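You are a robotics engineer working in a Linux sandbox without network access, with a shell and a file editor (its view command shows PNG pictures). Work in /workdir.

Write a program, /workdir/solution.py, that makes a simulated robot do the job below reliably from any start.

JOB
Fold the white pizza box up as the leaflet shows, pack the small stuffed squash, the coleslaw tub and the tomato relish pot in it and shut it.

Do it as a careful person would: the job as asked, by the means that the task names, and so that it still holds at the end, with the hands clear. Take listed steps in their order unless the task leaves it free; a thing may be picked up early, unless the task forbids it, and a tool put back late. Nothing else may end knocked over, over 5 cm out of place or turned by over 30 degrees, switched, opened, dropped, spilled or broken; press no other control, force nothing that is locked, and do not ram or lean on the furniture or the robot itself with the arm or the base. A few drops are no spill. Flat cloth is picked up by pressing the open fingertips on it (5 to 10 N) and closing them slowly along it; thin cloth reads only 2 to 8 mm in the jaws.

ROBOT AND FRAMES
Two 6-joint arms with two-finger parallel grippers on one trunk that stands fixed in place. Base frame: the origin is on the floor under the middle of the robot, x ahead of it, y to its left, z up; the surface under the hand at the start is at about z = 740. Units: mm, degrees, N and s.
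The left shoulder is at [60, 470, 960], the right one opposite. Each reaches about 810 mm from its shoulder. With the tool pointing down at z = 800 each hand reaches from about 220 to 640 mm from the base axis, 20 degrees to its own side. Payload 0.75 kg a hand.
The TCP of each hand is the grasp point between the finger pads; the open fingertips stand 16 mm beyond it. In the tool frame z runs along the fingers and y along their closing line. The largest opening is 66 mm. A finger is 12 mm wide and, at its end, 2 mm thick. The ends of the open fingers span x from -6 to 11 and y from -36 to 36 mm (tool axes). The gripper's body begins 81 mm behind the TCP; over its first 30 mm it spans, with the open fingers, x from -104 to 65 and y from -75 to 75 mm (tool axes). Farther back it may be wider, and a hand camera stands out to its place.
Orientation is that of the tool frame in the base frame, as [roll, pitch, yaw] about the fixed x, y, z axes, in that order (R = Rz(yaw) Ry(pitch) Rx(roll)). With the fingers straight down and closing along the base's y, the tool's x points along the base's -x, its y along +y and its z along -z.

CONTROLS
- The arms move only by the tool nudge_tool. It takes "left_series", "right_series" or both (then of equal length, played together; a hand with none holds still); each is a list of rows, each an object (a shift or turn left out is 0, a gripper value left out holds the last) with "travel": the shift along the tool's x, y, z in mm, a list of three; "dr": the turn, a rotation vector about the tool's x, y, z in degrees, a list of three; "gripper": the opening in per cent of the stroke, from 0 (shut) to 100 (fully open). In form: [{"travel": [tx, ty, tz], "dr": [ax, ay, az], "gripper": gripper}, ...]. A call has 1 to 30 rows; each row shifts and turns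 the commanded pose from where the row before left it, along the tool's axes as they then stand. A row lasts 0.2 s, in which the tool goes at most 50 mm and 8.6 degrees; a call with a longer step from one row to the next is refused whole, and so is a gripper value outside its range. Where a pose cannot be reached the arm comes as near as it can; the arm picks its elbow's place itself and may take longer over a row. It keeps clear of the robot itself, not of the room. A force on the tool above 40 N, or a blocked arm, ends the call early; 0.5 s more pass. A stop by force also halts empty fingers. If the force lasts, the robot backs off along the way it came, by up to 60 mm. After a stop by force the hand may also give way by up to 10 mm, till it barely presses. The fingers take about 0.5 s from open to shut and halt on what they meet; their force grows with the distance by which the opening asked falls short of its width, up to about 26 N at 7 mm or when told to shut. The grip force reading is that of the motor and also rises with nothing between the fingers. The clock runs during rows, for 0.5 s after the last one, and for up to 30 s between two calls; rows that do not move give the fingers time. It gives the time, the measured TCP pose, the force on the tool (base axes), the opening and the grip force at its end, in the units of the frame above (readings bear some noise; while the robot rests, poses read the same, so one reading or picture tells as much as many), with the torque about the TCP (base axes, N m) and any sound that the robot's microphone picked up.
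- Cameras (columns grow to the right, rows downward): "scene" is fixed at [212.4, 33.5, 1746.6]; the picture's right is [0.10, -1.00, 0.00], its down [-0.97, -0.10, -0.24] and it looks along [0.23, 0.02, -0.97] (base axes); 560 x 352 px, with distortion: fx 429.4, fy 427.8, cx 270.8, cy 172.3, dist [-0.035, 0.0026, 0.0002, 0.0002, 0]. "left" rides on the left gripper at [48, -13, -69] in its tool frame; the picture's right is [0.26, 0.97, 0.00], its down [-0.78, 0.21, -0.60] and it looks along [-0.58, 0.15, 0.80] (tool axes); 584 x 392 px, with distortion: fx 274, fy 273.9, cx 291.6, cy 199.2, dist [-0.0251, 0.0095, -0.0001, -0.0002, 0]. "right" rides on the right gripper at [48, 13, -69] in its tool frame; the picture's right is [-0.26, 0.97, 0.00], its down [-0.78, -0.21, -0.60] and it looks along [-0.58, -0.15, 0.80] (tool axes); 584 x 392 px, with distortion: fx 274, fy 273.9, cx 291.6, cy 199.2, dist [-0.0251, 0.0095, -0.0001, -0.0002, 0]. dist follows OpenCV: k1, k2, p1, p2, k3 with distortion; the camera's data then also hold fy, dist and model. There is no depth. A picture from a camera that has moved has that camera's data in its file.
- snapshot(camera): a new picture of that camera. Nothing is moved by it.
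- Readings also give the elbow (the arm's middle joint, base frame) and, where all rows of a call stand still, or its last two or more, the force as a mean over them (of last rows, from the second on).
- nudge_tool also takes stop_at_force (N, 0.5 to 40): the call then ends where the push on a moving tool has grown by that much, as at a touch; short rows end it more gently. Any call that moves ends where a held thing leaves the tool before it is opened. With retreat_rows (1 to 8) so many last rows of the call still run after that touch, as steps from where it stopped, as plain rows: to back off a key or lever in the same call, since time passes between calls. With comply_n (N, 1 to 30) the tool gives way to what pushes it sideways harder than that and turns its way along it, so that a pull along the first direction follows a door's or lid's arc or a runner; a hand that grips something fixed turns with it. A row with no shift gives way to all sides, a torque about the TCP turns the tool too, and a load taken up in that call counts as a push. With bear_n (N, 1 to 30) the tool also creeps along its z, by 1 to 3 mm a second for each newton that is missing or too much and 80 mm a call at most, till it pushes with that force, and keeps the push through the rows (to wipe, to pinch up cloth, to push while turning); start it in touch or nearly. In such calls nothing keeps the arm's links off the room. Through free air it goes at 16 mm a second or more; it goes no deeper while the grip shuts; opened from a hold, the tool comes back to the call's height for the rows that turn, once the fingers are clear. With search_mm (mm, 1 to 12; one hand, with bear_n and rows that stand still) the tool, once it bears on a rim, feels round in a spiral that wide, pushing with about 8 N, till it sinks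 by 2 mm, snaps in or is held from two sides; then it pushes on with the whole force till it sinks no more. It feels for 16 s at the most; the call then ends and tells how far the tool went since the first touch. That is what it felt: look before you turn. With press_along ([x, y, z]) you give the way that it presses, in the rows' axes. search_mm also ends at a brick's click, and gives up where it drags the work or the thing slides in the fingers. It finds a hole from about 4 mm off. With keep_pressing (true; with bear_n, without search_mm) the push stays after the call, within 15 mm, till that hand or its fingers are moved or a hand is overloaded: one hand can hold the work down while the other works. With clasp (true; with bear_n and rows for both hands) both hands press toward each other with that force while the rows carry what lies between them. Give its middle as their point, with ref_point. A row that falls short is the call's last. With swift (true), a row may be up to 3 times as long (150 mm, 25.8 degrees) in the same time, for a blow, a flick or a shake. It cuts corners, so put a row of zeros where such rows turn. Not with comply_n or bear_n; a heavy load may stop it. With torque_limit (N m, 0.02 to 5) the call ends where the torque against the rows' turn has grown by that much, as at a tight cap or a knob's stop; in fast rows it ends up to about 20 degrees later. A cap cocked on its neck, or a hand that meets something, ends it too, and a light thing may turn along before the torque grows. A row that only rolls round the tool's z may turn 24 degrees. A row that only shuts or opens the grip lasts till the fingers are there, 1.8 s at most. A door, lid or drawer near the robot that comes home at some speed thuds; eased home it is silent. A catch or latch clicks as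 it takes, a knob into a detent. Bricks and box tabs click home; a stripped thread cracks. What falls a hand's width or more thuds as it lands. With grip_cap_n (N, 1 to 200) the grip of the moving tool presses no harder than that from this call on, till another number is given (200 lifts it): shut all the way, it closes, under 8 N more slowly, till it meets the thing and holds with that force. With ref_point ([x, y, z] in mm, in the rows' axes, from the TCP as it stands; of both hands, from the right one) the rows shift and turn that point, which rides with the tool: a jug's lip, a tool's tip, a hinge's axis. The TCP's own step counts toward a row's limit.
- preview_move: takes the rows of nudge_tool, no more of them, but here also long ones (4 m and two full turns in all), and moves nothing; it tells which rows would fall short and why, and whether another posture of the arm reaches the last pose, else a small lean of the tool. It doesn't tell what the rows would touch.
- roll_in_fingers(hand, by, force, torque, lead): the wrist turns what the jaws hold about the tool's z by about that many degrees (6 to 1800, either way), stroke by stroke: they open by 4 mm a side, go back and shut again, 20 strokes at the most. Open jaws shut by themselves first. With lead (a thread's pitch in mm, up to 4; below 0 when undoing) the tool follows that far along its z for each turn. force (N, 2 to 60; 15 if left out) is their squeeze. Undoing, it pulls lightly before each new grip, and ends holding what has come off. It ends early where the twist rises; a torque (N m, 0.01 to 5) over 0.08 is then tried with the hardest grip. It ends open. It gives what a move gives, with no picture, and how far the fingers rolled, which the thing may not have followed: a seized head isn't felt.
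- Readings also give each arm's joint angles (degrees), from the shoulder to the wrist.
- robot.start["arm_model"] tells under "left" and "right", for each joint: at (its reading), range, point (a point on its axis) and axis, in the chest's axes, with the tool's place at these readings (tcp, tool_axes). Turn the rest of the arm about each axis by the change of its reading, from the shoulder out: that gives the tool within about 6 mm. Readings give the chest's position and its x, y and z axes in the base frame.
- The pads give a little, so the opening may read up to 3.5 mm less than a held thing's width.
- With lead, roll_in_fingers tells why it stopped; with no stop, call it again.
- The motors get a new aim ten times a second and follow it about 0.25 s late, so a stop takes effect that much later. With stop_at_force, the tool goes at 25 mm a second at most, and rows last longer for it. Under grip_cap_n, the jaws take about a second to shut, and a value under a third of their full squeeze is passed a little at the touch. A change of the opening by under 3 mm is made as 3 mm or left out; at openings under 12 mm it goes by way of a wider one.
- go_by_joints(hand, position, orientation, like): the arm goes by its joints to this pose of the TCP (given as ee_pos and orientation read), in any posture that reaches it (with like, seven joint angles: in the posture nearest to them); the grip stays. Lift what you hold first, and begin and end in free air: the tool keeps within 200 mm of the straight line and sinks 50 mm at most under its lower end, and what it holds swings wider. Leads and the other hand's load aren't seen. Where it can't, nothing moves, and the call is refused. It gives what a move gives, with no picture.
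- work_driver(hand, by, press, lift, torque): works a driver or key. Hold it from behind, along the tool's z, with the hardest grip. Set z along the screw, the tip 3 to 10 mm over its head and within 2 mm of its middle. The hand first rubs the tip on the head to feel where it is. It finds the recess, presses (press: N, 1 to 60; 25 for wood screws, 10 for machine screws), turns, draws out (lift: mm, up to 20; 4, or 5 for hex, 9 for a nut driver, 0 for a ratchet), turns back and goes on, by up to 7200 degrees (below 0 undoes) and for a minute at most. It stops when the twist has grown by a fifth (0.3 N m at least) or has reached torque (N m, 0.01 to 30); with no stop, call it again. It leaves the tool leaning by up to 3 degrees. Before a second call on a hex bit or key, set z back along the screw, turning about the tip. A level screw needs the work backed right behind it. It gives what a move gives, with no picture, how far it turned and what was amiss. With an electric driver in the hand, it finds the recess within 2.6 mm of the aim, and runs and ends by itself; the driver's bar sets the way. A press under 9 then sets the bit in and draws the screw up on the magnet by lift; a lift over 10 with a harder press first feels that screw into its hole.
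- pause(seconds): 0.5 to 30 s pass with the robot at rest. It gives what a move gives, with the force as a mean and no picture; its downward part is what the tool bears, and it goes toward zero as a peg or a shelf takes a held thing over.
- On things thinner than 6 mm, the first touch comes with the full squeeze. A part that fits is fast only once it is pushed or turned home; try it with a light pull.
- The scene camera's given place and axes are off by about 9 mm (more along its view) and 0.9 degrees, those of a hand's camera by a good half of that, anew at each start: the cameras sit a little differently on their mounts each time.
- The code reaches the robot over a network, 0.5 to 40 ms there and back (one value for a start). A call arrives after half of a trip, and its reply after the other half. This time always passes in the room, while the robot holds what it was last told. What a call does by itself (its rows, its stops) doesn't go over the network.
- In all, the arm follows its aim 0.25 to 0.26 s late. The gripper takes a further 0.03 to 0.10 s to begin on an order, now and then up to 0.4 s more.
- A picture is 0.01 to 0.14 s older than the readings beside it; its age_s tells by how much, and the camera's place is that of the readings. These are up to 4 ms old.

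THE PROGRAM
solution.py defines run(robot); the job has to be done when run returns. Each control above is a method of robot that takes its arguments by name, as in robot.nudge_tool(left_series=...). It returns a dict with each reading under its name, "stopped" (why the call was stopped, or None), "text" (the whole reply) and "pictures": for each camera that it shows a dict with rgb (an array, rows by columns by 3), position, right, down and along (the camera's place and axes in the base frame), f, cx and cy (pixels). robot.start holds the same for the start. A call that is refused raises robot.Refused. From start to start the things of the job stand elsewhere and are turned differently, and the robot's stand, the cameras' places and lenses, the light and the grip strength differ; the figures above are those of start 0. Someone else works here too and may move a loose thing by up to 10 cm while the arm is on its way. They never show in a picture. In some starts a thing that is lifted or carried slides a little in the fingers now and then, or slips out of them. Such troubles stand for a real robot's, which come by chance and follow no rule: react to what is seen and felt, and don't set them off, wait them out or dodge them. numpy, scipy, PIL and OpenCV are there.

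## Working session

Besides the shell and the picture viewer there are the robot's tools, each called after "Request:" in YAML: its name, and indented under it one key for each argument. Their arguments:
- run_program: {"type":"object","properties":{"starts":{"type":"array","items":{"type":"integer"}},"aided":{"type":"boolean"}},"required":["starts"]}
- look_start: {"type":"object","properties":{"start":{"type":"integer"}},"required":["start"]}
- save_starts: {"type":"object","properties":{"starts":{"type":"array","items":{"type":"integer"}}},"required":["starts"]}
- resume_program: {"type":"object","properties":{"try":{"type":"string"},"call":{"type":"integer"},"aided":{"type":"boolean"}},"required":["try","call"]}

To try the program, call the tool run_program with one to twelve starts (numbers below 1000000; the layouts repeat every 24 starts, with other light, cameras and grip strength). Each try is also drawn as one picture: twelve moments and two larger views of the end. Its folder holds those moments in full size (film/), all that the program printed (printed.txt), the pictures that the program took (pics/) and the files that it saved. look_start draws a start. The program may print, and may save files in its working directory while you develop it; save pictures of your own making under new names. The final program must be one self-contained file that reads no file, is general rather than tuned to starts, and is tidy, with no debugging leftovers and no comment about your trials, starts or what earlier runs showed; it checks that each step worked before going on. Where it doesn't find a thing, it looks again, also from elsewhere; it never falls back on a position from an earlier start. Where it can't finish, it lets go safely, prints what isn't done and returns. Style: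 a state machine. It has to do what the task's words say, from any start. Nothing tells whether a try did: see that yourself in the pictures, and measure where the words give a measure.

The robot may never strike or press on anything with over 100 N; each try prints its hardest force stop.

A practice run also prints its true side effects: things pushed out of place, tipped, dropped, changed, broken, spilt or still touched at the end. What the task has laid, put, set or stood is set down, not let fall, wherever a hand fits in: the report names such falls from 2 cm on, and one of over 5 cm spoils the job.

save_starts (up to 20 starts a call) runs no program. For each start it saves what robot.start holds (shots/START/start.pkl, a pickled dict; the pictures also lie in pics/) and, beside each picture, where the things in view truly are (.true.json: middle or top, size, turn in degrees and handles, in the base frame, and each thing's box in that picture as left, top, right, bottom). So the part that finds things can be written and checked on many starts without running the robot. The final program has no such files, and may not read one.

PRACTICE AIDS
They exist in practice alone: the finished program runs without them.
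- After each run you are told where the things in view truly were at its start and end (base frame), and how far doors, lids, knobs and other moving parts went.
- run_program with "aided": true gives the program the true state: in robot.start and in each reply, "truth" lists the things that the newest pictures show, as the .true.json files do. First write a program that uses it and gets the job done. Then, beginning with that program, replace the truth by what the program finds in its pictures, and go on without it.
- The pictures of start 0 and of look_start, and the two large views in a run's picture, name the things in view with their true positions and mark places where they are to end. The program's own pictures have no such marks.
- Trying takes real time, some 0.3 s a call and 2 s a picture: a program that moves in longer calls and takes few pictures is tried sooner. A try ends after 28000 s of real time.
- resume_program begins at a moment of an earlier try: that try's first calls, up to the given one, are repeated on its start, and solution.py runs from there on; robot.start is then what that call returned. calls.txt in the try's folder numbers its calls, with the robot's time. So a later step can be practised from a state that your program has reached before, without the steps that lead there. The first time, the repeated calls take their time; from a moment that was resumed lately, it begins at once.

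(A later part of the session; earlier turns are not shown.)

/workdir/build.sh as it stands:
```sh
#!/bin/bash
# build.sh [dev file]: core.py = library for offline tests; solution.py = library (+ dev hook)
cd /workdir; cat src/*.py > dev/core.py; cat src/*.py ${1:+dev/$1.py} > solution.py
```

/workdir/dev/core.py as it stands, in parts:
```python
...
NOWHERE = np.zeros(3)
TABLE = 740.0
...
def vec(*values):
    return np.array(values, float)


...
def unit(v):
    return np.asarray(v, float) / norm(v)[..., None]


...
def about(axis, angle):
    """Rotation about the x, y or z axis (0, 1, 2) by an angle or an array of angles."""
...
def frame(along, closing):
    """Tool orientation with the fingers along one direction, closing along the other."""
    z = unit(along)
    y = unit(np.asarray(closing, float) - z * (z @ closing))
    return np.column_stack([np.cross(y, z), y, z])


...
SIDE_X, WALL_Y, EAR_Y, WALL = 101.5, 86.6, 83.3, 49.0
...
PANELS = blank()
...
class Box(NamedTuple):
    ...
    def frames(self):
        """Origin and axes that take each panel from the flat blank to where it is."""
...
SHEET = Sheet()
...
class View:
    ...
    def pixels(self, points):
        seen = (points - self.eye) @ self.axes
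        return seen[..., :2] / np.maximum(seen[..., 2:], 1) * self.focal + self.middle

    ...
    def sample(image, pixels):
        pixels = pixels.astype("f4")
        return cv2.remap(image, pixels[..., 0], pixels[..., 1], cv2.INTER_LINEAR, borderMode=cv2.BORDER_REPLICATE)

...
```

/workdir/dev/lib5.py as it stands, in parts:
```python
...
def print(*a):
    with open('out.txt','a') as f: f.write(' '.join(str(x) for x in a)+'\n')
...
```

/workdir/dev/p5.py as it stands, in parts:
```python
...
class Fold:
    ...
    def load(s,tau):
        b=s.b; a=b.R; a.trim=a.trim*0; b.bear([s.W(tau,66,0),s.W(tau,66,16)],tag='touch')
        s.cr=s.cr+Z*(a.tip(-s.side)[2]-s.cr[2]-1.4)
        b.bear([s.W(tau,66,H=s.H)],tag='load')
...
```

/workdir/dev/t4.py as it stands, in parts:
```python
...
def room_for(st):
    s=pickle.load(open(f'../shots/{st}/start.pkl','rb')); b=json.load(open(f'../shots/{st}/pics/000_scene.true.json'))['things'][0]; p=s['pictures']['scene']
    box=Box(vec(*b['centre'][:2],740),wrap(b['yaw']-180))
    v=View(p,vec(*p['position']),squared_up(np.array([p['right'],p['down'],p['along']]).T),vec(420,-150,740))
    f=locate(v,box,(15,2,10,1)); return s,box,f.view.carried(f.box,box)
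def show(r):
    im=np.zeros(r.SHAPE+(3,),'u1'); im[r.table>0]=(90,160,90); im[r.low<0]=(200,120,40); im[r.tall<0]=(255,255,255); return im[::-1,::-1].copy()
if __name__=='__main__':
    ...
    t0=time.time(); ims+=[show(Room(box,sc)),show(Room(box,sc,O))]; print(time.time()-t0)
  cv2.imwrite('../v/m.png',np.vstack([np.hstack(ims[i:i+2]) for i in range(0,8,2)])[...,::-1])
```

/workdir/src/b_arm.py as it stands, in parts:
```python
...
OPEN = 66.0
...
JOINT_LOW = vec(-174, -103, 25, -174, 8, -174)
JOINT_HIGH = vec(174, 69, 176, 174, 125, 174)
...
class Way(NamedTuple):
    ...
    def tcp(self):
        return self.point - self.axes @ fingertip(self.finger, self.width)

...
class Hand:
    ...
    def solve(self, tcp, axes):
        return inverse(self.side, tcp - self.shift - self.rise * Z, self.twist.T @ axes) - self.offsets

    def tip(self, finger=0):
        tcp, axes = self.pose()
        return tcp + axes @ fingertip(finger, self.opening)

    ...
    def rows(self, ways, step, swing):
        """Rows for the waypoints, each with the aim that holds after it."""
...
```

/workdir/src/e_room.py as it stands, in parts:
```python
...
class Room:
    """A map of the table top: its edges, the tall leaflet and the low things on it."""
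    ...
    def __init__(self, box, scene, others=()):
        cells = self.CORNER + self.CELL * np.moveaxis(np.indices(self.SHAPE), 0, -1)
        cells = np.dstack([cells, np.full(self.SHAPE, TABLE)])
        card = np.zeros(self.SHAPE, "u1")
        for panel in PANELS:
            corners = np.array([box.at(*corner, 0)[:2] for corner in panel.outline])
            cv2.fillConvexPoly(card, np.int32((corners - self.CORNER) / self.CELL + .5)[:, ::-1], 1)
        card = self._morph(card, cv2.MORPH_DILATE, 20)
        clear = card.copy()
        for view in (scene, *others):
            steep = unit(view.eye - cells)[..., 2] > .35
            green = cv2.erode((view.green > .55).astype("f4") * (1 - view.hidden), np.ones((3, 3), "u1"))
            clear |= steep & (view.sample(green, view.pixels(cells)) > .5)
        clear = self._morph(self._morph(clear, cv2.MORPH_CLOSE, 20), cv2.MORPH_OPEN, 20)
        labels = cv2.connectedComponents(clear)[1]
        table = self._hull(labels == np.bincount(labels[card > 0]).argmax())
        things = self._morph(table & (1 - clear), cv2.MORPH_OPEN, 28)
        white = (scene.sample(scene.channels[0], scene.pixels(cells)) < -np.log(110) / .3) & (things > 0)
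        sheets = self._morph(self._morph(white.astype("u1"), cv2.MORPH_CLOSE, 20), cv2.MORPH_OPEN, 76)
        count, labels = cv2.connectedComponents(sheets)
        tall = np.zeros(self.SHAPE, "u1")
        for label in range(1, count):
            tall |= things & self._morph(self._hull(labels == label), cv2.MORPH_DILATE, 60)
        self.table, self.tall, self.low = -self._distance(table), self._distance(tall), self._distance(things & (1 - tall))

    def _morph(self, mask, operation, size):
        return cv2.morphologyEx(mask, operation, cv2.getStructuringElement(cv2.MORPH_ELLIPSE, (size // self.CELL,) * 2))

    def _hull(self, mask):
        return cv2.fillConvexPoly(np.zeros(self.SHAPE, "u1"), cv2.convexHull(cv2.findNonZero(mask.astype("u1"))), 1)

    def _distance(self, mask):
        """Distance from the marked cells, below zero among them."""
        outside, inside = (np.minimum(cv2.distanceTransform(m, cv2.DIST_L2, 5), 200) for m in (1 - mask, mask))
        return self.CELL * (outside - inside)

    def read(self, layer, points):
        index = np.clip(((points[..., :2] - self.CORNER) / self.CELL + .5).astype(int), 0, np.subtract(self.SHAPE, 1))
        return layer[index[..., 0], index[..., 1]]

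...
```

View /workdir/v/m.png

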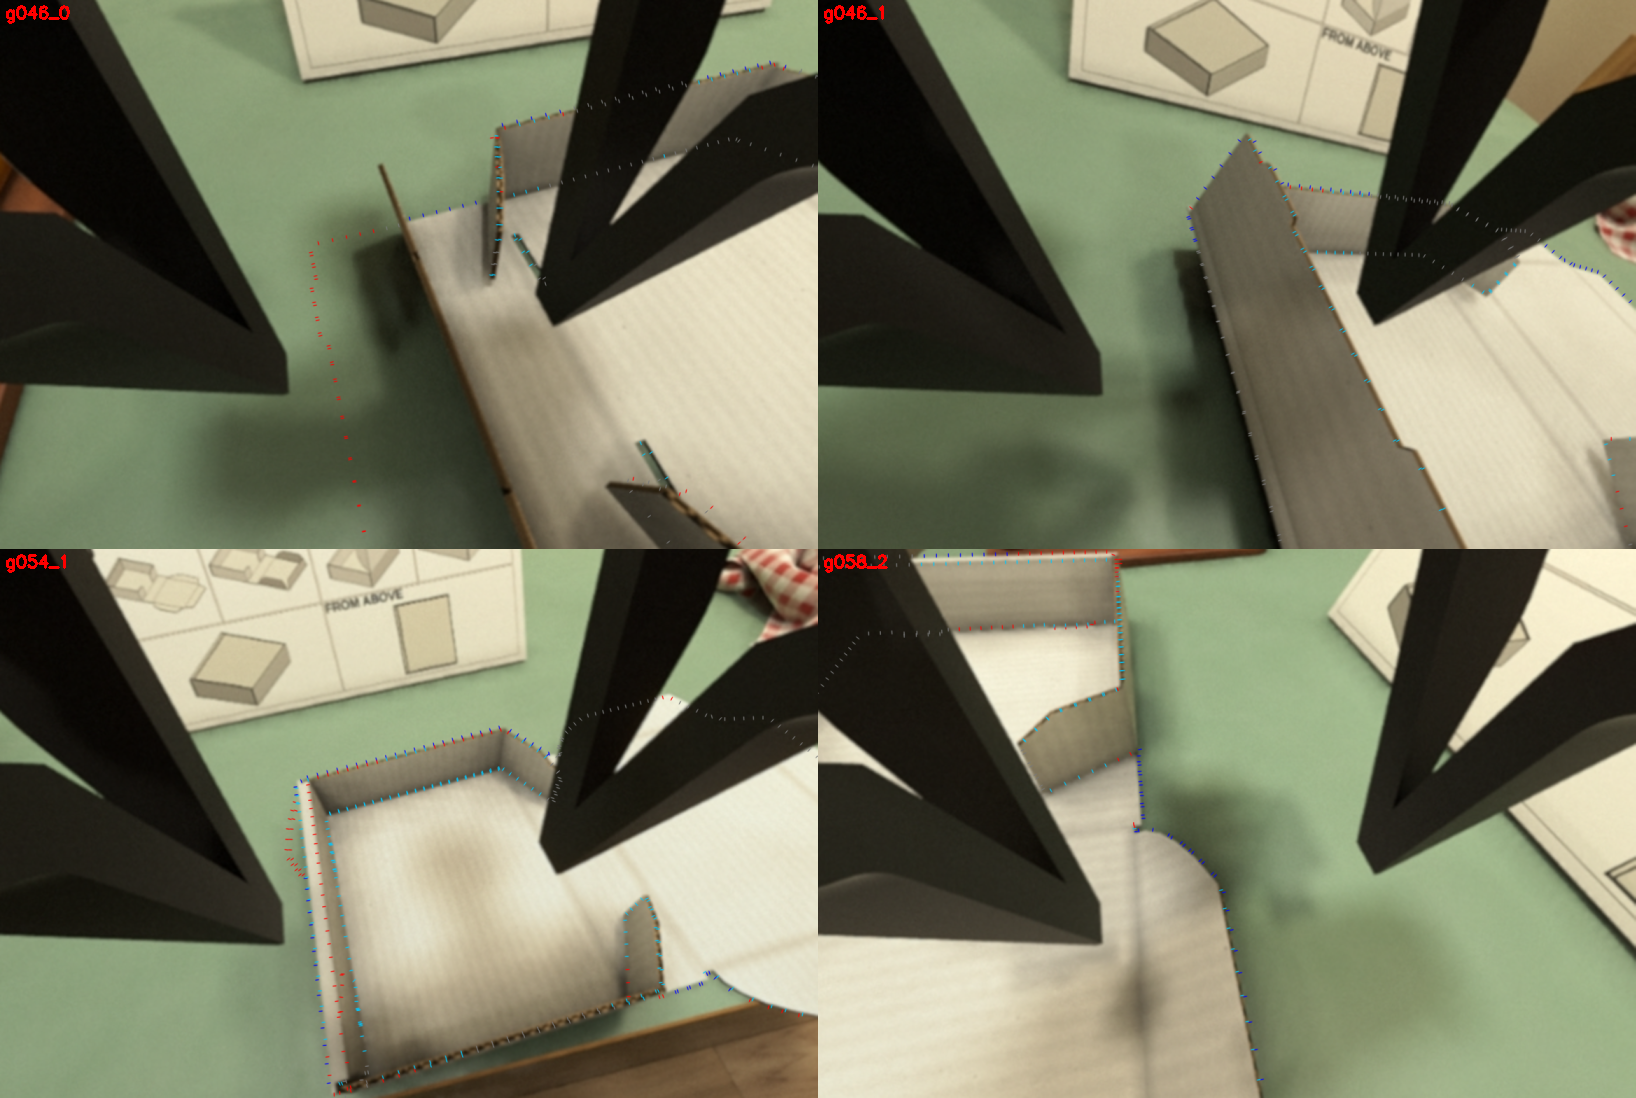

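```bash
cd /workdir; cat dev/g1.py; for r in 052 053 054; do echo "== $r"; cat runs/${r}_start12/out.txt | cut -c1-210; done; python3 - <<'E'
import json
for st in range(24):
    T=json.load(open(f'/workdir/shots/{st}/pics/000_scene.true.json'))['things']
    print(st,[(t['name'].split()[-1],[round(x) for x in t['centre'][:2]],round(t.get('yaw',0))) for t in T if 'centre' in t and (t['name']=='white pizza box' or not t['name'].startswith('white'))],T[0]['foot_top_z'])
E
```

```text
import pickle
def run(robot):
    b=Body(robot); out=[]; R,L=b.right,b.left
    def snap(c,tag):
        r=robot.snapshot(camera=c); h=R if c=='right' else L
        out.append(dict(cam=c,tag=tag,pic=r['pictures'][c],tcp=h.read_tcp,axes=h.read_axes,op=h.opening,e=h.read_tcp-h.aim.tcp,truth=r.get('truth')))
    T={t['name']:t for t in robot.start['truth']}; t=T['white pizza box']; C=vec(*t['centre'][:2],740); yaw=t['yaw']-180; B=about(2,yaw)
    b.park(R,L); snap('scene','park')
    def look(h,P,hd,tilt,tag,roll=0,w=66):
        ax=lean(hd,tilt); ax=turn(vec(cosd(hd),sind(hd),0)*roll)@ax
        try: b.travel(h,Way(P,ax,w)); snap(h.name,tag)
        except Setback as e: print(tag,e)
    for i,(p,hd,tilt,roll,w) in enumerate([((0,-170,170),90,-10,0,66),((-70,-100,170),10,-10,0,66),((40,-130,150),140,0,0,66),((-40,-90,150),-45,0,0,66),((-110,-20,70),90,0,0,66),((110,-20,70),90,0,0,66),((0,-20,90),90,0,-35,30),((0,100,70),0,0,0,66),((0,90,90),0,0,35,66)]):
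        look(R,C+B@p,yaw+hd,tilt,'r%d'%i,roll,w)
    b.park(R)
    d=(C+B@[0,60,0]-SHOULDER[-1])*[1,1,0]; hd=atand(d[1],d[0]); S=SHOULDER[-1]*[1,1,0]+Z*740
    for i,(r,z,a,dh,tilt) in enumerate([(90,150,0,0,10),(60,130,-12,35,15),(60,130,12,-30,15)]):
        look(L,S+about(2,a)@unit(d)*min(norm(d)-r,570)+Z*z,hd+dh,tilt,'l%d'%i)
    for n in('small stuffed squash','coleslaw tub','tomato relish pot'):
        if n not in T: continue
        P=vec(*T[n]['centre'][:2],815); d=(P-SHOULDER[-1])[:2]; hd=atand(d[1],d[0]); tilt=np.clip((norm(d)-540)/3,5,35)
        if 'squash' in n: hd=(T[n]['yaw']+180)%180-90
        look(L,P,hd,tilt,n)
    pickle.dump(out,open('data.pkl','wb'))
== 052
pre r e [0.1 0.7 0.9] tips [373.8 -76.0 800.0] [379.0 -137.7 822.3] F [0.7 1.4 1.3] op 65.9 0.0 wt=62 fw=42 rfe=75 rs=79 ls=80 rbe=61 lbe=64 box 400,-264,741 5 0
2 r e [-0.2 -0.5 -0.5] tips [379.3 -143.8 785.0] [384.6 -205.5 807.4] F [3.0 4.3 2.0] op 65.9 0.3 wt=91 iw=2 fw=58 rfe=88 rs=77 ls=78 box 402,-281,741 5 0
     tips in box [-10.7 76.7 67.4] [-10.6 138.7 45.0]
jam r e [0.3 -5.4 -3.4] tips [381.5 -170.3 774.6] [386.9 -234.4 789.0] F [2.8 3.5 10.6] op 65.9 0.2 wt=95 iw=4 fw=85 rfe=118 rs=92 ls=90 box 402,-281,741 5 0
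     tips in box [-11.0 47.7 49.0] [-10.7 112.1 34.6]
feel r e [-1.0 -4.1 -0.4] tips [382.8 -196.1 779.5] [386.5 -241.7 789.3] F [1.8 3.7 4.6] op 46.8 4.6 box 401,-288,741 5 0
     tips in box [-10.4 47.4 49.3] [-10.2 93.1 39.5]
land r e [-0.2 -4.3 1.8] tips [383.9 -198.6 791.0] [386.8 -238.7 790.7] F [-5.1 -2.4 19.8] op 40.2 0.1 iw=1 wt=98 fw=82 rfe=89 rs=90 box 403,-286,742 5 0
     tips in box [-12.0 48.6 50.7] [-11.4 88.8 51.0]
shift r e [1.3 -7.6 0.9] tips [386.1 -208.1 792.1] [388.4 -248.3 800.0] F [-3.6 5.8 22.9] op 41.0 2.1 iw=-0 fw=87 box 403,-291,741 5 0
     tips in box [-10.9 43.8 60.0] [-9.6 84.1 52.1]
free r e [1.3 -3.7 1.3] tips [386.5 -208.2 792.4] [388.7 -247.7 803.0] F [-3.1 6.5 21.8] op 41.0 1.7 box 403,-291,741 5 0
     tips in box [-10.4 44.4 63.0] [-9.2 84.0 52.4]
flat r e [0.3 -7.8 -0.4] tips [385.0 -213.1 790.5] [388.5 -253.2 785.2] F [-1.0 1.0 12.8] op 40.6 1.2 iw=2 fw=89 box 403,-293,741 5 0
     tips in box [-11.0 41.0 45.2] [-11.0 81.2 50.5]
over r e [1.2 -12.7 -9.8] tips [386.3 -213.3 771.2] [388.9 -265.9 771.8] F [-1.6 -1.2 3.2] op 52.6 0.7 iw=16 box 403,-302,741 4 0
     tips in box [-11.5 37.0 31.8] [-10.5 89.6 31.2]
y z -0.9089650034644076 31.805517961370242
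220 r e [-2.1 3.7 -3.4] tips [384.1 -214.9 764.3] [388.1 -264.2 762.9] F [0.0 5.9 10.3] op 49.5 21.7 iw=19 box 403,-303,742 4 0
     tips in box [-12.2 39.7 22.9] [-12.7 89.2 24.3]
240 r e [-0.5 -6.1 -8.8] tips [386.1 -230.8 749.8] [388.0 -260.3 748.9] F [-1.0 -0.7 0.1] op 29.6 5.6 iw=57 box 403,-320,745 3 1
     tips in box [-11.9 60.4 8.9] [-12.2 90.0 9.8]
260 r e [4.7 -8.2 -5.2] tips [391.3 -229.3 748.8] [392.6 -254.6 747.1] F [0.5 -0.8 2.5] op 25.4 22.4 iw=64 wt=96 box 407,-318,743 2 1
     tips in box [-12.1 63.9 7.1] [-12.6 89.2 8.8]
squeeze r e [4.7 -10.1 -4.7] tips [390.9 -227.0 748.6] [392.2 -252.2 746.6] F [-2.2 -3.0 3.6] op 25.4 22.5 box 406,-316,742 2 1
     tips in box [-11.5 64.2 6.6] [-12.0 89.5 8.6]
[]
open r e [4.7 -5.8 -1.8] tips [390.3 -215.7 752.2] [391.7 -240.6 749.9] F [-3.6 -2.1 0.8] op 25.0 6.2 iw=69 wt=92 box 407,-305,744 2 2
     tips in box [-13.0 64.9 9.9] [-13.6 89.8 12.2]
up r e [2.8 -5.9 -3.5] tips [388.3 -213.2 830.7] [389.9 -243.4 828.0] F [-0.6 -1.2 -0.2] op 30.4 1.1 iw=49 wt=95 bw=3 l=3 box 404,-296,795 3 13
pause box 405,-295,796 3 13
== 053
up6 r e [-3.3 1.2 -5.4] tips [387.3 -226.2 749.3] [388.7 -250.3 747.4] F [0.0 -1.4 -1.4] op 24.2 19.5 iw=70 fw=89 wt=91 rfe=90 rs=90 ls=90 lbe=64 box 404,-315,743 2 1
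    [88.7, 91.1, 70.3] []
up14 r e [-2.3 2.5 -5.1] tips [388.5 -228.3 757.3] [389.5 -245.5 755.9] F [0.3 0.9 -2.1] op 17.2 18.8 iw=94 wt=76 bw=3 box 405,-316,747 2 3
    [88.9, 76.1, 93.5] []
t-8 r e [-1.0 3.2 -5.2] tips [390.0 -228.6 756.0] [390.8 -243.8 756.9] F [-3.5 -2.2 0.5] op 15.2 15.3 iw=97 wt=74 bw=-1 box 406,-317,750 2 0
    [89.0, 74.1, 97.0] []
t-16 r e [-1.6 4.1 -4.9] tips [389.3 -227.8 755.3] [390.2 -242.7 758.2] F [-3.0 -3.3 0.5] op 15.2 14.6 box 405,-317,760 3 7
    [89.1, 73.7, 97.7] []
t0 r e [-1.0 2.9 -4.5] tips [389.9 -228.9 757.8] [390.8 -244.0 756.6] F [4.0 2.4 -0.6] op 15.2 15.2 bw=3 box 407,-317,746 3 3
    [89.1, 73.5, 98.2] []
t8 r e [-0.3 3.7 -1.6] tips [390.6 -227.7 761.9] [391.6 -243.7 758.3] F [2.6 1.3 3.3] op 16.4 17.9 iw=101 fw=90 wt=71 rs=88 box 408,-316,748 2 4
    [90.5, 70.6, 101.4] []
t-8 r e [-2.6 3.9 -4.1] tips [388.5 -231.2 757.4] [389.0 -239.7 757.8] F [-2.9 -1.6 1.6] op 8.6 17.9 iw=110 bw=-2 box 404,-320,753 3 3
    [90.0, 70.5, 109.6] []
t0 r e [-1.4 2.8 -4.4] tips [389.7 -232.3 757.7] [390.2 -240.9 757.0] F [3.7 2.0 -1.9] op 8.6 17.6 iw=106 wt=74 bw=2 box 407,-320,746 3 2
    [90.0, 73.9, 106.3] []
== 054
dn r e [2.0 1.5 4.7] tips [392.1 -230.3 756.7] [392.7 -239.6 755.8] F [0.1 0.9 1.5] op 9.4 4.3 iw=100 fw=90 wt=81 rs=89 ls=90 bw=2 lbe=64 box 409,-319,745 3 2 heard: click, click
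open r e [1.5 2.4 4.3] tips [390.9 -218.9 757.3] [392.8 -249.1 754.4] F [-0.6 0.1 1.0] op 30.4 0.1 iw=98 bw=0 box 409,-319,741 3 0
up r e [-2.5 -1.1 2.3] tips [385.8 -204.8 866.8] [389.7 -270.4 861.0] F [-0.5 -0.7 -2.7] op 65.9 0.1 box 409,-319,741 3 0
pause box 409,-319,741 3 0
up r e [-0.2 -1.4 3.1] tips [328.3 -265.0 927.7] [332.1 -330.6 921.6] F [2.6 1.8 -0.2] op 65.9 0.1 box 409,-319,741 3 0
up r e [-2.5 -0.7 2.6] tips [325.9 -414.3 927.3] [329.8 -479.8 921.0] F [4.1 0.5 0.0] op 65.9 0.0 rbe=61 rfe=90 box 409,-319,741 3 0
0 [('box', [437, -16], 175), ('squash', [590, 323], -76), ('tub', [473, 294], -76), ('pot', [399, 275], -76)] [740.0, 743.0]
1 [('box', [479, -153], -169), ('squash', [706, 208], -76), ('tub', [590, 180], -76), ('pot', [515, 162], -76)] [740.0, 743.0]
2 [('box', [384, -87], 176), ('squash', [542, 233], -89), ('tub', [422, 231], -89), ('pot', [345, 229], -89), ('board', [467, 231], -89)] [740.0, 743.0]
3 [('box', [396, -74], 169), ('squash', [539, 224], -95), ('tub', [420, 234], -95), ('pot', [343, 241], -95), ('board', [465, 230], -95)] [740.0, 743.0]
4 [('box', [427, -85], 163), ('squash', [495, 248], -71), ('tub', [381, 209], -71), ('pot', [308, 185], -71)] [740.0, 743.0]
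5 [('box', [357, -168], -178), ('squash', [456, 114], -104), ('tub', [340, 142], -104), ('pot', [265, 160], -104), ('board', [384, 131], -104)] [740.0, 743.0]
6 [('box', [410, -210], -177), ('squash', [480, 126], -86), ('tub', [361, 117], -86), ('pot', [284, 111], -86), ('board', [406, 120], -86)] [740.0, 743.0]
7 [('box', [320, -24], 179), ('squash', [415, 276], 88), ('tub', [535, 273], 88), ('pot', [612, 271], 88), ('board', [490, 274], 88)] [740.0, 743.0]
8 [('box', [327, -151], -150), ('squash', [446, 137], -95), ('tub', [326, 146], -95), ('pot', [249, 152], -95), ('board', [371, 143], -95)] [740.0, 743.0]
9 [('box', [440, -197], 166), ('squash', [475, 66], -94), ('tub', [355, 74], -94), ('pot', [279, 79], -94), ('board', [400, 71], -94)] [740.0, 743.0]
10 [('box', [411, -145], 175), ('squash', [485, 149], -89), ('tub', [365, 147], -89), ('pot', [288, 146], -89), ('board', [410, 148], -89)] [740.0, 743.0]
11 [('box', [427, -154], 176), ('squash', [672, 142], -87), ('tub', [552, 136], -87), ('pot', [475, 132], -87)] [740.0, 743.0]
12 [('box', [422, -164], -180), ('squash', [593, 152], -86), ('tub', [473, 145], -86), ('pot', [396, 140], -86), ('board', [518, 147], -86)] [740.0, 743.0]
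13 [('box', [411, -48], -157), ('squash', [504, 229], -86), ('tub', [385, 221], -86), ('pot', [308, 216], -86), ('board', [430, 224], -86)] [740.0, 743.0]
14 [('box', [392, -203], 169), ('squash', [360, 106], 83), ('tub', [479, 91], 83), ('pot', [555, 81], 83), ('board', [434, 96], 83)] [740.0, 743.0]
15 [('box', [427, -47], -160), ('squash', [555, 247], -105), ('tub', [439, 277], -105), ('pot', [365, 297], -105), ('board', [483, 266], -105)] [740.0, 743.0]
16 [('box', [346, -91], -173), ('squash', [453, 170], -92), ('tub', [333, 175], -92), ('pot', [257, 178], -92), ('board', [378, 173], -92)] [740.0, 743.0]
17 [('box', [366, -7], -167), ('squash', [273, 270], 93), ('tub', [393, 278], 93), ('pot', [470, 282], 93), ('board', [348, 275], 93)] [740.0, 743.0]
18 [('box', [511, -321], -171), ('squash', [597, 101], -54), ('tub', [501, 30], -54), ('pot', [439, -15], -54)] [740.0, 743.0]
19 [('box', [415, -232], 174), ('squash', [536, 75], -94), ('tub', [416, 84], -94), ('pot', [339, 89], -94), ('board', [461, 81], -94)] [740.0, 743.0]
20 [('box', [437, -44], 169), ('squash', [580, 238], -88), ('tub', [460, 233], -88), ('pot', [383, 230], -88), ('board', [505, 235], -88)] [740.0, 743.0]
21 [('box', [404, -35], -174), ('squash', [460, 242], 96), ('tub', [579, 255], 96), ('pot', [656, 263], 96), ('board', [535, 250], 96)] [740.0, 743.0]
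22 [('box', [311, -292], 178), ('squash', [462, 81], -65), ('tub', [353, 31], -65), ('pot', [283, -1], -65), ('board', [394, 50], -65), ('leaflet', [615, -341], -87)] [740.0, 743.0]
23 [('box', [456, -147], -172), ('squash', [536, 212], -81), ('tub', [417, 194], -81), ('pot', [341, 183], -81), ('board', [462, 201], -81)] [740.0, 743.0]
```

```bash
cd /workdir; cat runs/046_start12/out.txt | cut -c1-190 | head -90; cat dev/e29.py | head -30
```

```text
touch r e [-1.5 -1.3 -0.3] tips [378.3 -115.2 739.9] [383.9 -180.8 742.5] F [1.1 1.5 21.6] op 65.9 0.0 iw=2 rfe=69 lfe=67 rs=81 ls=85 lbe=64 box 402,-255,741 5 0
load r e [-1.5 -1.4 0.0] tips [378.3 -115.3 739.9] [383.9 -180.9 742.5] F [0.4 3.6 25.2] op 65.9 0.0 box 402,-255,741 5 0
grip r e [-1.7 0.4 -0.0] tips [378.3 -116.4 740.0] [383.9 -180.1 742.5] F [2.0 4.6 28.8] op 64.0 9.0 box 402,-254,741 5 0
stroke r e [-3.7 -0.9 -0.4] tips [376.4 -121.9 755.8] [382.0 -181.2 742.0] F [4.9 5.7 14.7] op 61.2 9.2 fw=19 box 402,-255,741 5 0
stroke r e [-6.1 0.3 -1.2] tips [375.0 -129.4 768.7] [379.1 -177.8 742.0] F [3.3 6.0 16.5] op 55.4 6.8 fw=37 rfe=71 lfe=71 rs=78 ls=78 box 402,-255,741 5 0
stroke r e [-7.4 1.1 -2.6] tips [374.5 -139.5 778.1] [377.7 -176.8 741.2] F [-3.0 -1.1 31.9] op 52.6 9.5 fw=54 rfe=78 lfe=78 rs=75 ls=75 box 402,-255,741 5 0
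STOP stopped in row 1 (right hand): the force on the tool passed its limit at 42 N (the readings are from after the stop); the commanded pose is now the measured one []
back 53 r e [0.0 0.0 0.0] tips [374.8 -137.1 780.7] [377.5 -176.8 741.1] F [-1.3 -2.4 5.5] op 56.2 0.1 fw=35 rfe=69 lfe=68 box 402,-255,741 5 0 stopped in row 1 (right hand): the force on th
touch r e [-1.5 -2.2 -0.2] tips [378.6 -125.2 742.2] [384.8 -190.4 742.5] F [0.4 0.3 19.9] op 65.5 0.0 fw=22 rs=78 ls=80 box 402,-262,741 5 0
load r e [-1.5 -2.5 -0.3] tips [378.6 -125.5 742.1] [384.8 -190.7 742.4] F [2.0 4.1 26.1] op 65.5 0.1 box 402,-262,741 5 0
grip r e [-1.0 -6.3 -0.6] tips [379.5 -133.7 741.6] [384.9 -190.7 742.3] F [-2.9 1.0 31.9] op 57.3 6.0 fw=26 box 402,-262,741 5 0
stroke r e [-2.6 -5.8 -1.6] tips [378.2 -139.1 755.5] [383.5 -190.9 742.0] F [1.5 1.2 13.8] op 53.8 4.4 fw=47 rfe=73 lfe=73 rs=74 ls=74 box 402,-262,741 5 0
stroke r e [-4.1 -5.9 -2.9] tips [377.5 -148.8 765.9] [381.9 -191.2 741.6] F [2.1 2.8 18.3] op 49.1 3.5 fw=68 rfe=83 lfe=83 box 402,-262,741 5 0
stroke r e [-5.5 -4.8 -3.9] tips [377.2 -160.0 771.8] [380.4 -190.7 741.4] F [-2.4 -1.5 27.1] op 43.3 0.2 fw=88 rfe=106 lfe=105 ls=76 box 402,-262,741 5 0
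a 20.665699340389995 13.692336453747776
up r e [-6.3 -0.6 -0.7] tips [377.0 -158.7 770.2] [380.0 -191.6 741.6] F [2.5 6.4 18.3] op 43.7 0.1 fw=85 rfe=100 lfe=99 box 401,-263,741 5 0
up r e [-5.0 -0.1 -0.4] tips [378.6 -159.8 757.7] [381.3 -191.8 741.6] F [4.3 9.1 25.6] op 35.9 0.1 iw=-0 rfe=98 lfe=96 rs=76 ls=78 box 401,-263,741 5 0
unset r e [-3.6 -0.9 -0.6] tips [380.8 -171.6 746.4] [382.6 -191.7 742.0] F [-2.4 4.6 31.2] op 20.7 0.0 fw=91 iw=-2 rs=79 ls=80 box 401,-263,741 5 0
unset r e [-2.5 1.8 1.6] tips [382.3 -172.2 745.1] [384.3 -192.7 743.7] F [-1.9 3.3 32.1] op 20.7 13.2 fw=84 rfe=88 lfe=88 box 401,-264,741 5 0
pause fw=81 box 401,-264,742 5 0
open r e [-3.3 -2.6 -0.7] tips [376.9 -128.4 745.0] [383.3 -193.9 742.2] F [-3.3 -3.6 20.9] op 65.9 0.4 fw=46 iw=-1 rfe=77 lfe=78 box 400,-267,741 5 0
left r e [-0.4 1.2 3.6] tips [376.6 -83.4 823.6] [382.0 -145.1 846.0] F [-2.2 -3.9 0.7] op 65.9 0.1 fw=42 rfe=75 lfe=76 box 400,-264,741 5 0
y0 118.49481930616926 64.01414648520115
pre r e [0.2 1.1 -0.4] tips [373.4 -72.1 783.0] [378.9 -133.7 805.6] F [0.5 1.8 0.9] op 65.9 0.2 wt=62 rbe=61 box 400,-264,741 5 0
1 r e [-0.8 -5.7 -7.9] tips [376.3 -125.0 775.3] [381.7 -186.4 798.5] F [2.7 4.9 -0.7] op 65.9 0.1 wt=90 iw=2 fw=47 box 402,-288,741 5 0
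2 r e [-0.8 -5.2 -3.1] tips [378.1 -145.8 777.0] [383.3 -203.7 798.5] F [2.6 5.2 4.5] op 62.0 0.2 wt=93 fw=58 rfe=91 box 403,-292,741 5 0
3 r e [-0.8 -6.7 -1.4] tips [380.6 -174.3 775.5] [384.8 -220.6 792.7] F [2.9 4.9 7.0] op 49.5 0.6 wt=99 fw=75 rfe=112 rs=89 ls=89 box 403,-292,741 5 0
4 r e [-1.5 -1.7 4.6] tips [381.0 -179.6 781.2] [384.7 -221.4 791.9] F [-0.5 4.6 23.4] op 43.3 2.0 iw=5 box 403,-292,741 5 0
5 r e [-2.4 -0.1 12.3] tips [380.7 -183.4 787.9] [384.2 -222.1 791.2] F [-3.2 -1.7 38.2] op 39.0 3.2 wt=97 iw=7 box 403,-292,741 5 0
def main(b):
    b.snap('right'); b.go(right=[(b.R.goal[0]+[10,10,25],None,66)],free=True)
    al=angle(b,'front wall'); de=al+angle(b,'wall top')+angle(b,'inner wall'); X=-10; r=46
    C,B=box(b); out=B@[0,1,0]; ax=np.cross(out,Z); R=frame(-Z,out)
    y0=86.6+49*cosd(al)+r*cosd(de)+2.4*sind(de); z0=1.4+49*sind(al)+r*sind(de)-2.4*cosd(de)
    def W(y,z,tau,w,V=0,H=0,g=None): return at(C+B@[X,y,z],rv(ax*tau)@R,w,-1,-Z*V-out*H,g)
    def G(w,tag):
        b.go(right=w,step=6,tag=tag,grip_cap_n=200); c,Q=box(b); print('     tip in box',Q.T@(b.R.tip(-1)-c))
    print('y0',y0,z0,al,de)
    b.go(right=[W(y0+22,z0+35,-20,66),W(y0+12,z0+2,-20,66)],free=True,tag='pre')
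    G([W(y0,z0,-20,66,0),W(85,76,-20,66,1,1)],'1')
    G([W(60,68,-20,66,2,1)],'2')
    G([W(40,58,-15,66,4,2)],'3')
    G([W(36,52,-12,66,14,3)],'4')
    G([W(24,52,-12,62,18,9)],'5')
    G([W(12,52,-12,58,18,9)],'6')
    G([W(12,46,-10,56,22,6)],'7')
    G([W(14,40,-8,54,22,4)],'8')
    b.snap('right')
```

```bash
cd /workdir; python3 - <<'E'
import re
s=open('src/e_room.py').read()
a=s.index("        card = self._morph(card, cv2.MORPH_DILATE, 20)"); b=s.index("    def _morph")
s=s[:a]+'''        bare = np.zeros(self.SHAPE, "u1")
        for view in (scene, *others):
            steep = unit(view.eye - cells)[..., 2] > .35
            green = cv2.erode((view.green > .55).astype("f4") * (1 - view.hidden), np.ones((3, 3), "u1"))
            bare |= steep & (view.sample(green, view.pixels(cells)) > .5)
        clear = bare | self._morph(card, cv2.MORPH_DILATE, 20)
        clear = self._largest(self._morph(self._morph(clear, cv2.MORPH_CLOSE, 20), cv2.MORPH_OPEN, 20))
        table = self._hull(self._morph(bare & clear, cv2.MORPH_OPEN, 20))
        things = self._morph(table & (1 - clear), cv2.MORPH_OPEN, 28)
        white = (scene.channels[0] < -np.log(110) / .3) * (1 - scene.hidden)
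        white = (scene.sample(white, scene.pixels(cells)) > .5) & self._morph(things, cv2.MORPH_DILATE, 12)
        sheet = self._largest(self._morph(self._morph(white, cv2.MORPH_CLOSE, 12), cv2.MORPH_OPEN, 68))
        tall = things & self._morph(self._hull(sheet), cv2.MORPH_DILATE, 76)
        self.table, self.tall, self.low = -self._distance(table), self._distance(tall), self._distance(things & (1 - tall))

    @staticmethod
    def _largest(mask):
        count, labels = cv2.connectedComponents(mask)
        return mask if count < 2 else (labels == 1 + np.bincount(labels.ravel())[1:].argmax()).astype("u1")

'''+s[b:]
s=s.replace('''        return cv2.fillConvexPoly(np.zeros(self.SHAPE, "u1"), cv2.convexHull(cv2.findNonZero(mask.astype("u1"))), 1)''','''        return cv2.fillConvexPoly(mask.copy(), cv2.convexHull(cv2.findNonZero(mask)), 1) if mask.any() else mask''')
open('src/e_room.py','w').write(s)
E
./build.sh; cd dev; cat > t6.py <<'E'
from t4 import *
ims=[]
for st in range(24):
    s,box,sc=room_for(st); r=Room(box,sc); im=show(r)
    cells=Room.CORNER+4*np.moveaxis(np.indices(Room.SHAPE),0,-1); px=sc.pixels(np.dstack([cells,np.full(Room.SHAPE,740.)])).astype('f4')
    bg=cv2.remap(sc.rgb,px[...,0],px[...,1],1)[::-1,::-1]; im=(.5*bg+.5*im).astype('u1')[20:230,50:440].copy(); cv2.putText(im,str(st),(5,20),0,.7,(255,0,0),2); ims.append(im)
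    xs=np.flatnonzero(r.table[:,200]>0); ys=np.flatnonzero(r.table[100]>0); print(st,xs[[0,-1]]*4,ys[[0,-1]]*4-1100,end=' | ')
cv2.imwrite('../v/m.png',np.vstack([np.hstack(ims[i:i+4]) for i in range(0,24,4)])[...,::-1])
E
python3 t6.py
```

```text
0 [256 928] [-600  384] | 1 [ 304 1036] [-884  288] | 2 [ 256 1000] [-760  328] | 3 [256 948] [-832  336] | 4 [208 980] [-700  336] | 5 [200 932] [-904   60] | 6 [204 972] [-672  232] | 7 [204 980] [-808  340] | 8 [196 920] [-780  192] | 9 [208 960] [-976  180] | 10 [208 984] [-792  232] | 11 [256 848] [-720  236] | 12 [ 304 1008] [-932  236] | 13 [240 984] [-532  332] | 14 [308 984] [-900 -132] | 15 [ 252 1032] [-712  364] | 16 [172 872] [-656  288] | 17 [192 932] [-568  300] | 18 [ 304 1016] [-984  108] | 19 [ 256 1004] [-792  184] | 20 [304 924] [-832  320] | 21 [208 964] [-684  340] | 22 [176 900] [-772  184] | 23 [ 312 1036] [-560  160] | 
```

View /workdir/v/m.png

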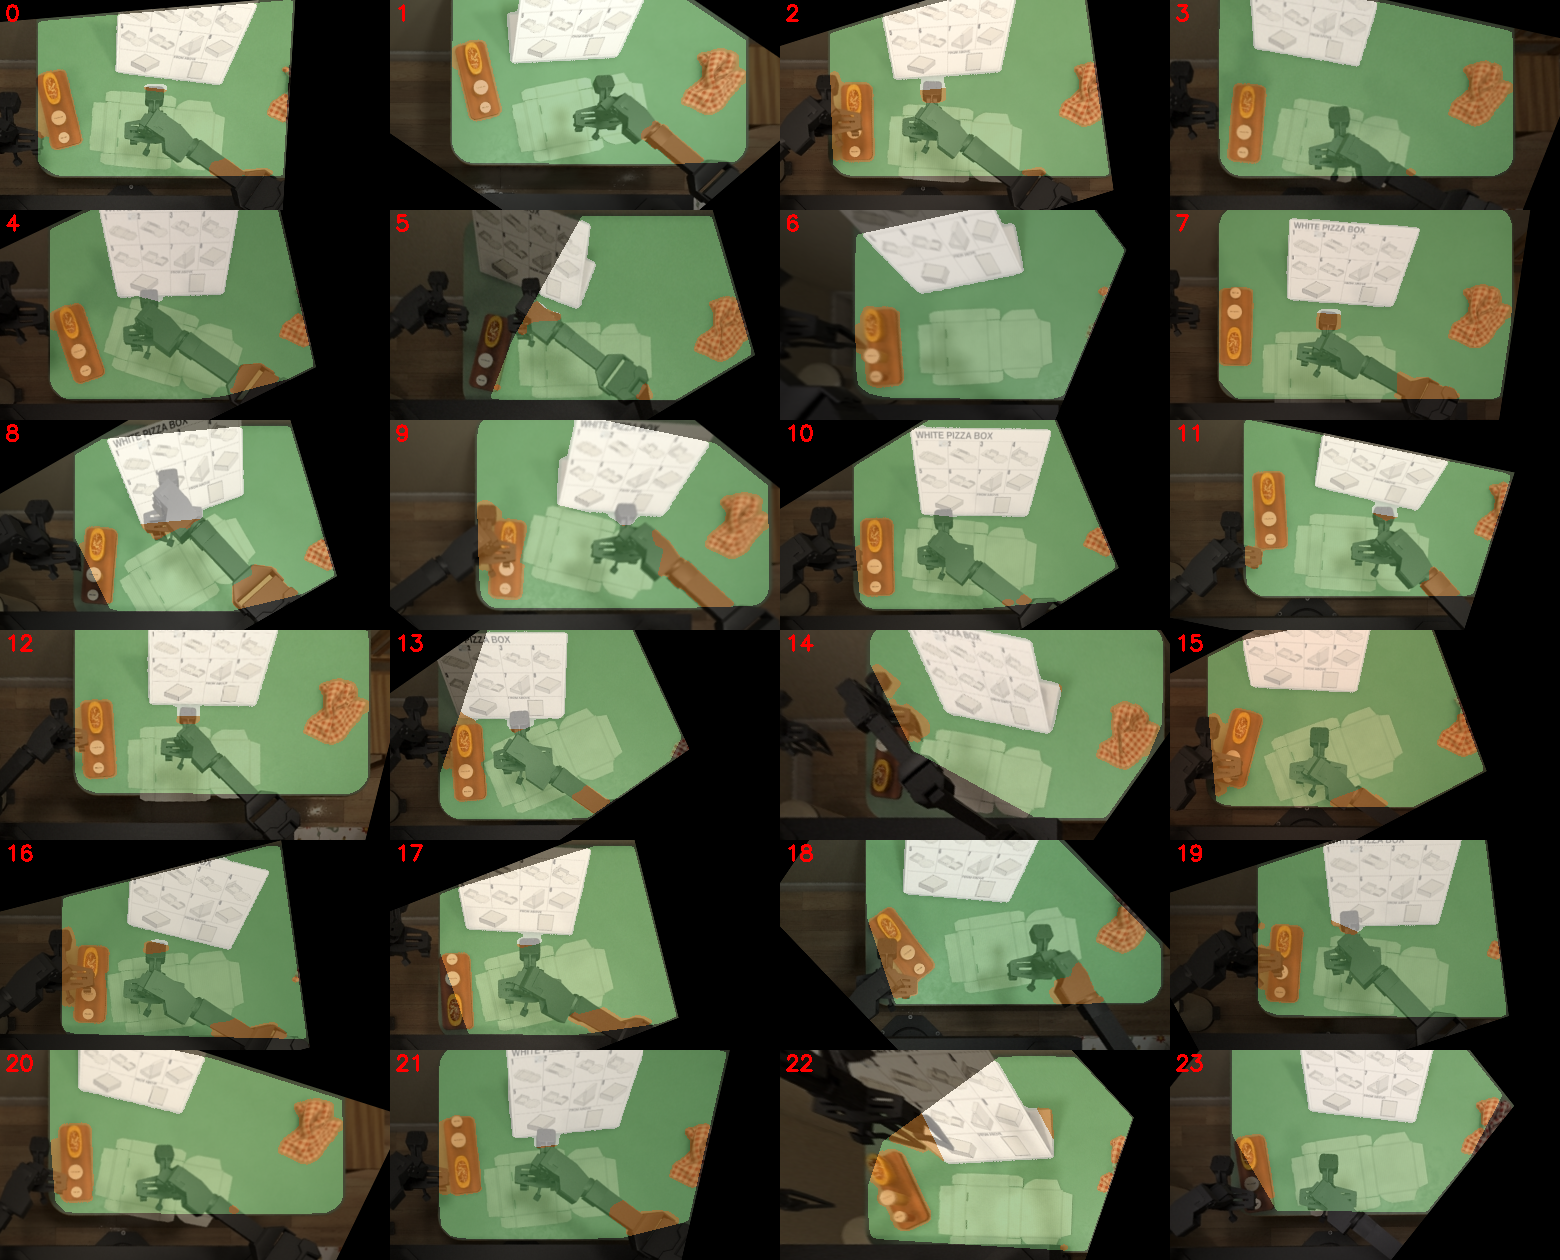

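```bash
cd /workdir; cat > src/e_room.py <<'E'


# ---------------------------------------------------------------- the room

PLATFORM_FRONT, PLATFORM_TOP = 172.0, 842.0
HULL = np.array([(x, y * s, z) for x, y, z in [(3, 36, 15), (0, 49, -30), (0, 58, -55), (0, 76, -81), (40, 53, -81),
                                                (57, 10, -81), (-40, 53, -81), (-104, 35, -105), (-104, 35, -160),
                                                (70, 50, -160)] for s in (-1, 1)], float)


def outline_of(box):
    """Points along the panels' edges, in the box's own frame."""
    origins, axes = box._replace(centre=NOWHERE, yaw=0).frames()
    panel = SHEET.panel[::9]
    return origins[panel] + np.einsum("nij,nj->ni", axes[panel], SHEET.points[::9])


def hull_of(way):
    """Points on the outside of a hand that stands at a waypoint."""
    narrowing = np.sign(HULL[:, 1]) * (HULL[:, 2] > -60) * (OPEN - way.width) / 2
    return way.tcp() + (HULL - np.outer(narrowing, Y)) @ way.axes.T


class Places(NamedTuple):
    """Many places for the box at once."""
    centres: np.ndarray
    yaws: np.ndarray

    @classmethod
    def of(cls, *boxes):
        return cls(np.array([box.centre for box in boxes]), vec(*(box.yaw for box in boxes)))

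    @classmethod
    def grid(cls, yaws):
        x, y, yaw = np.array(list(itertools.product(range(300, 561, 12), range(-450, 51, 20), yaws))).T
        return cls(np.column_stack([x, y, np.full(len(x), TABLE)]), yaw)

    def some(self, which):
        return Places(self.centres[which], self.yaws[which])

    def at(self, points):
        return self.centres[:, None] + np.asarray(points, float) @ about(2, -self.yaws)


class Room:
    """A map of the table top: its near edge, the tall leaflet, and all else that is not bare."""

    CELL = 4
    CORNER = vec(0, -1100)
    SHAPE = 260, 460

    def __init__(self, box, scene, others):
        cells = self.CORNER + self.CELL * np.moveaxis(np.indices(self.SHAPE), 0, -1)
        cells = np.dstack([cells, np.full(self.SHAPE, TABLE)])
        bare, card = np.zeros((2, *self.SHAPE), "u1")
        for panel in PANELS:
            corners = np.array([box.at(*corner, 0)[:2] for corner in panel.outline])
            cv2.fillConvexPoly(card, np.int32((corners - self.CORNER) / self.CELL + .5)[:, ::-1], 1)
        for view in (scene, *others):
            steep = unit(view.eye - cells)[..., 2] > .35
            green = cv2.erode((view.green > .55).astype("f4") * (1 - view.hidden), np.ones((3, 3), "u1"))
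            bare |= steep & (view.sample(green, view.pixels(cells)) > .5)
        self.edge = self.CORNER[0] + self.CELL * np.argmax(bare.sum(1) > 25)
        clear = bare | self._morph(card, cv2.MORPH_DILATE, 20) | (cells[..., 0] < self.edge + 8)
        things = self._morph(1 - self._morph(clear, cv2.MORPH_CLOSE, 28), cv2.MORPH_CLOSE, 20)
        white = (scene.channels[0] < -np.log(110) / .3) * (1 - scene.hidden)
        white = (scene.sample(white, scene.pixels(cells)) > .5) & things
        count, labels = cv2.connectedComponents(self._morph(self._morph(white, cv2.MORPH_CLOSE, 12), cv2.MORPH_OPEN, 68))
        tall = np.zeros(self.SHAPE, "u1")
        if count > 1:
            sheet = cv2.findNonZero((labels == 1 + np.bincount(labels.ravel())[1:].argmax()).astype("u1"))
            tall = things & self._morph(cv2.fillConvexPoly(tall, cv2.convexHull(sheet), 1), cv2.MORPH_DILATE, 76)
        self.tall, self.low = self._distance(tall), self._distance(things & (1 - tall))

    def _morph(self, mask, operation, size):
        return cv2.morphologyEx(mask, operation, cv2.getStructuringElement(cv2.MORPH_ELLIPSE, (size // self.CELL,) * 2))

    def _distance(self, mask):
        """Distance from the marked cells, below zero among them."""
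        outside, inside = (np.minimum(cv2.distanceTransform(m, cv2.DIST_L2, 5), 200) for m in (1 - mask, mask))
        return self.CELL * (outside - inside)

    def clearance(self, points, low=True):
        """How far points are from the robot's platform, from the leaflet, which leans back, and from low things."""
        row, column = (np.clip(((points[..., k] - self.CORNER[k]) / self.CELL + .5).astype("i4"), 0, self.SHAPE[k] - 1)
                       for k in (0, 1))
        height = points[..., 2] - TABLE
        room = np.minimum(np.maximum(points[..., 0] - PLATFORM_FRONT, 3 * (points[..., 2] - PLATFORM_TOP)),
                          self.tall[row, column] + .3 * height)
        return np.minimum(room, np.maximum(self.low[row, column], 2 * (height - 50)) + 10) if low else room

    def leeway(self, hand, ways, places, low=True):
        """For each place of the box, the mm that a hand has to spare along these waypoints of the box's frame."""
        spare = hand.spare(places.at([way.tcp() for way in ways]),
                           about(2, places.yaws)[:, None] @ np.array([way.axes for way in ways]))
        for way in ways:
            spare = np.minimum(spare, self.clearance(places.at(hull_of(way)), low).min(1) + 8)
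        return spare

    def footing(self, points, places):
        """For each place of the box, how far from the table's near edge these points of its frame lie."""
        return places.at(points)[..., 0].min(1) - self.edge

    def berth(self, box, places):
        """For each place, the mm that the box has to spare; its flaps may overhang the table's near edge."""
        floor = [(x * SIDE_X, y * WALL_Y, 0) for x in (-1, 1) for y in (-1, 1)]
        return np.minimum(self.clearance(places.at(outline_of(box))).min(1) + 5, self.footing(floor, places) + 40)
E
python3 - <<'E'
s=open('/workdir/src/b_arm.py').read()
s=s.replace('''    def tip(self, finger=0):''','''    def spare(self, tcps, axes):
        """About how many mm the joints have to spare along a row of poses, or along each of many rows."""
        q = self.solve(tcps, axes)
        spare = (np.minimum(q - JOINT_LOW, JOINT_HIGH - q) * [3, 6, 1.7, 2, 2, 2]).min((-2, -1))
        return spare - 500 * (np.abs(np.diff(q, axis=-2)).max((-2, -1), initial=0) > 150)

    def tip(self, finger=0):''')
open('/workdir/src/b_arm.py','w').write(s)
s=open('/workdir/dev/t4.py').read()
s=s.replace("im[r.table>0]=(90,160,90)","im[int(r.edge/4):]=(90,160,90)").replace("Room(box,sc)","Room(box,sc,[])")
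open('/workdir/dev/t4.py','w').write(s)
E
./build.sh; cd dev; python3 t4.py
```

```text
0.07538151741027832
0.07704544067382812
0.08050942420959473
0.08578109741210938
```

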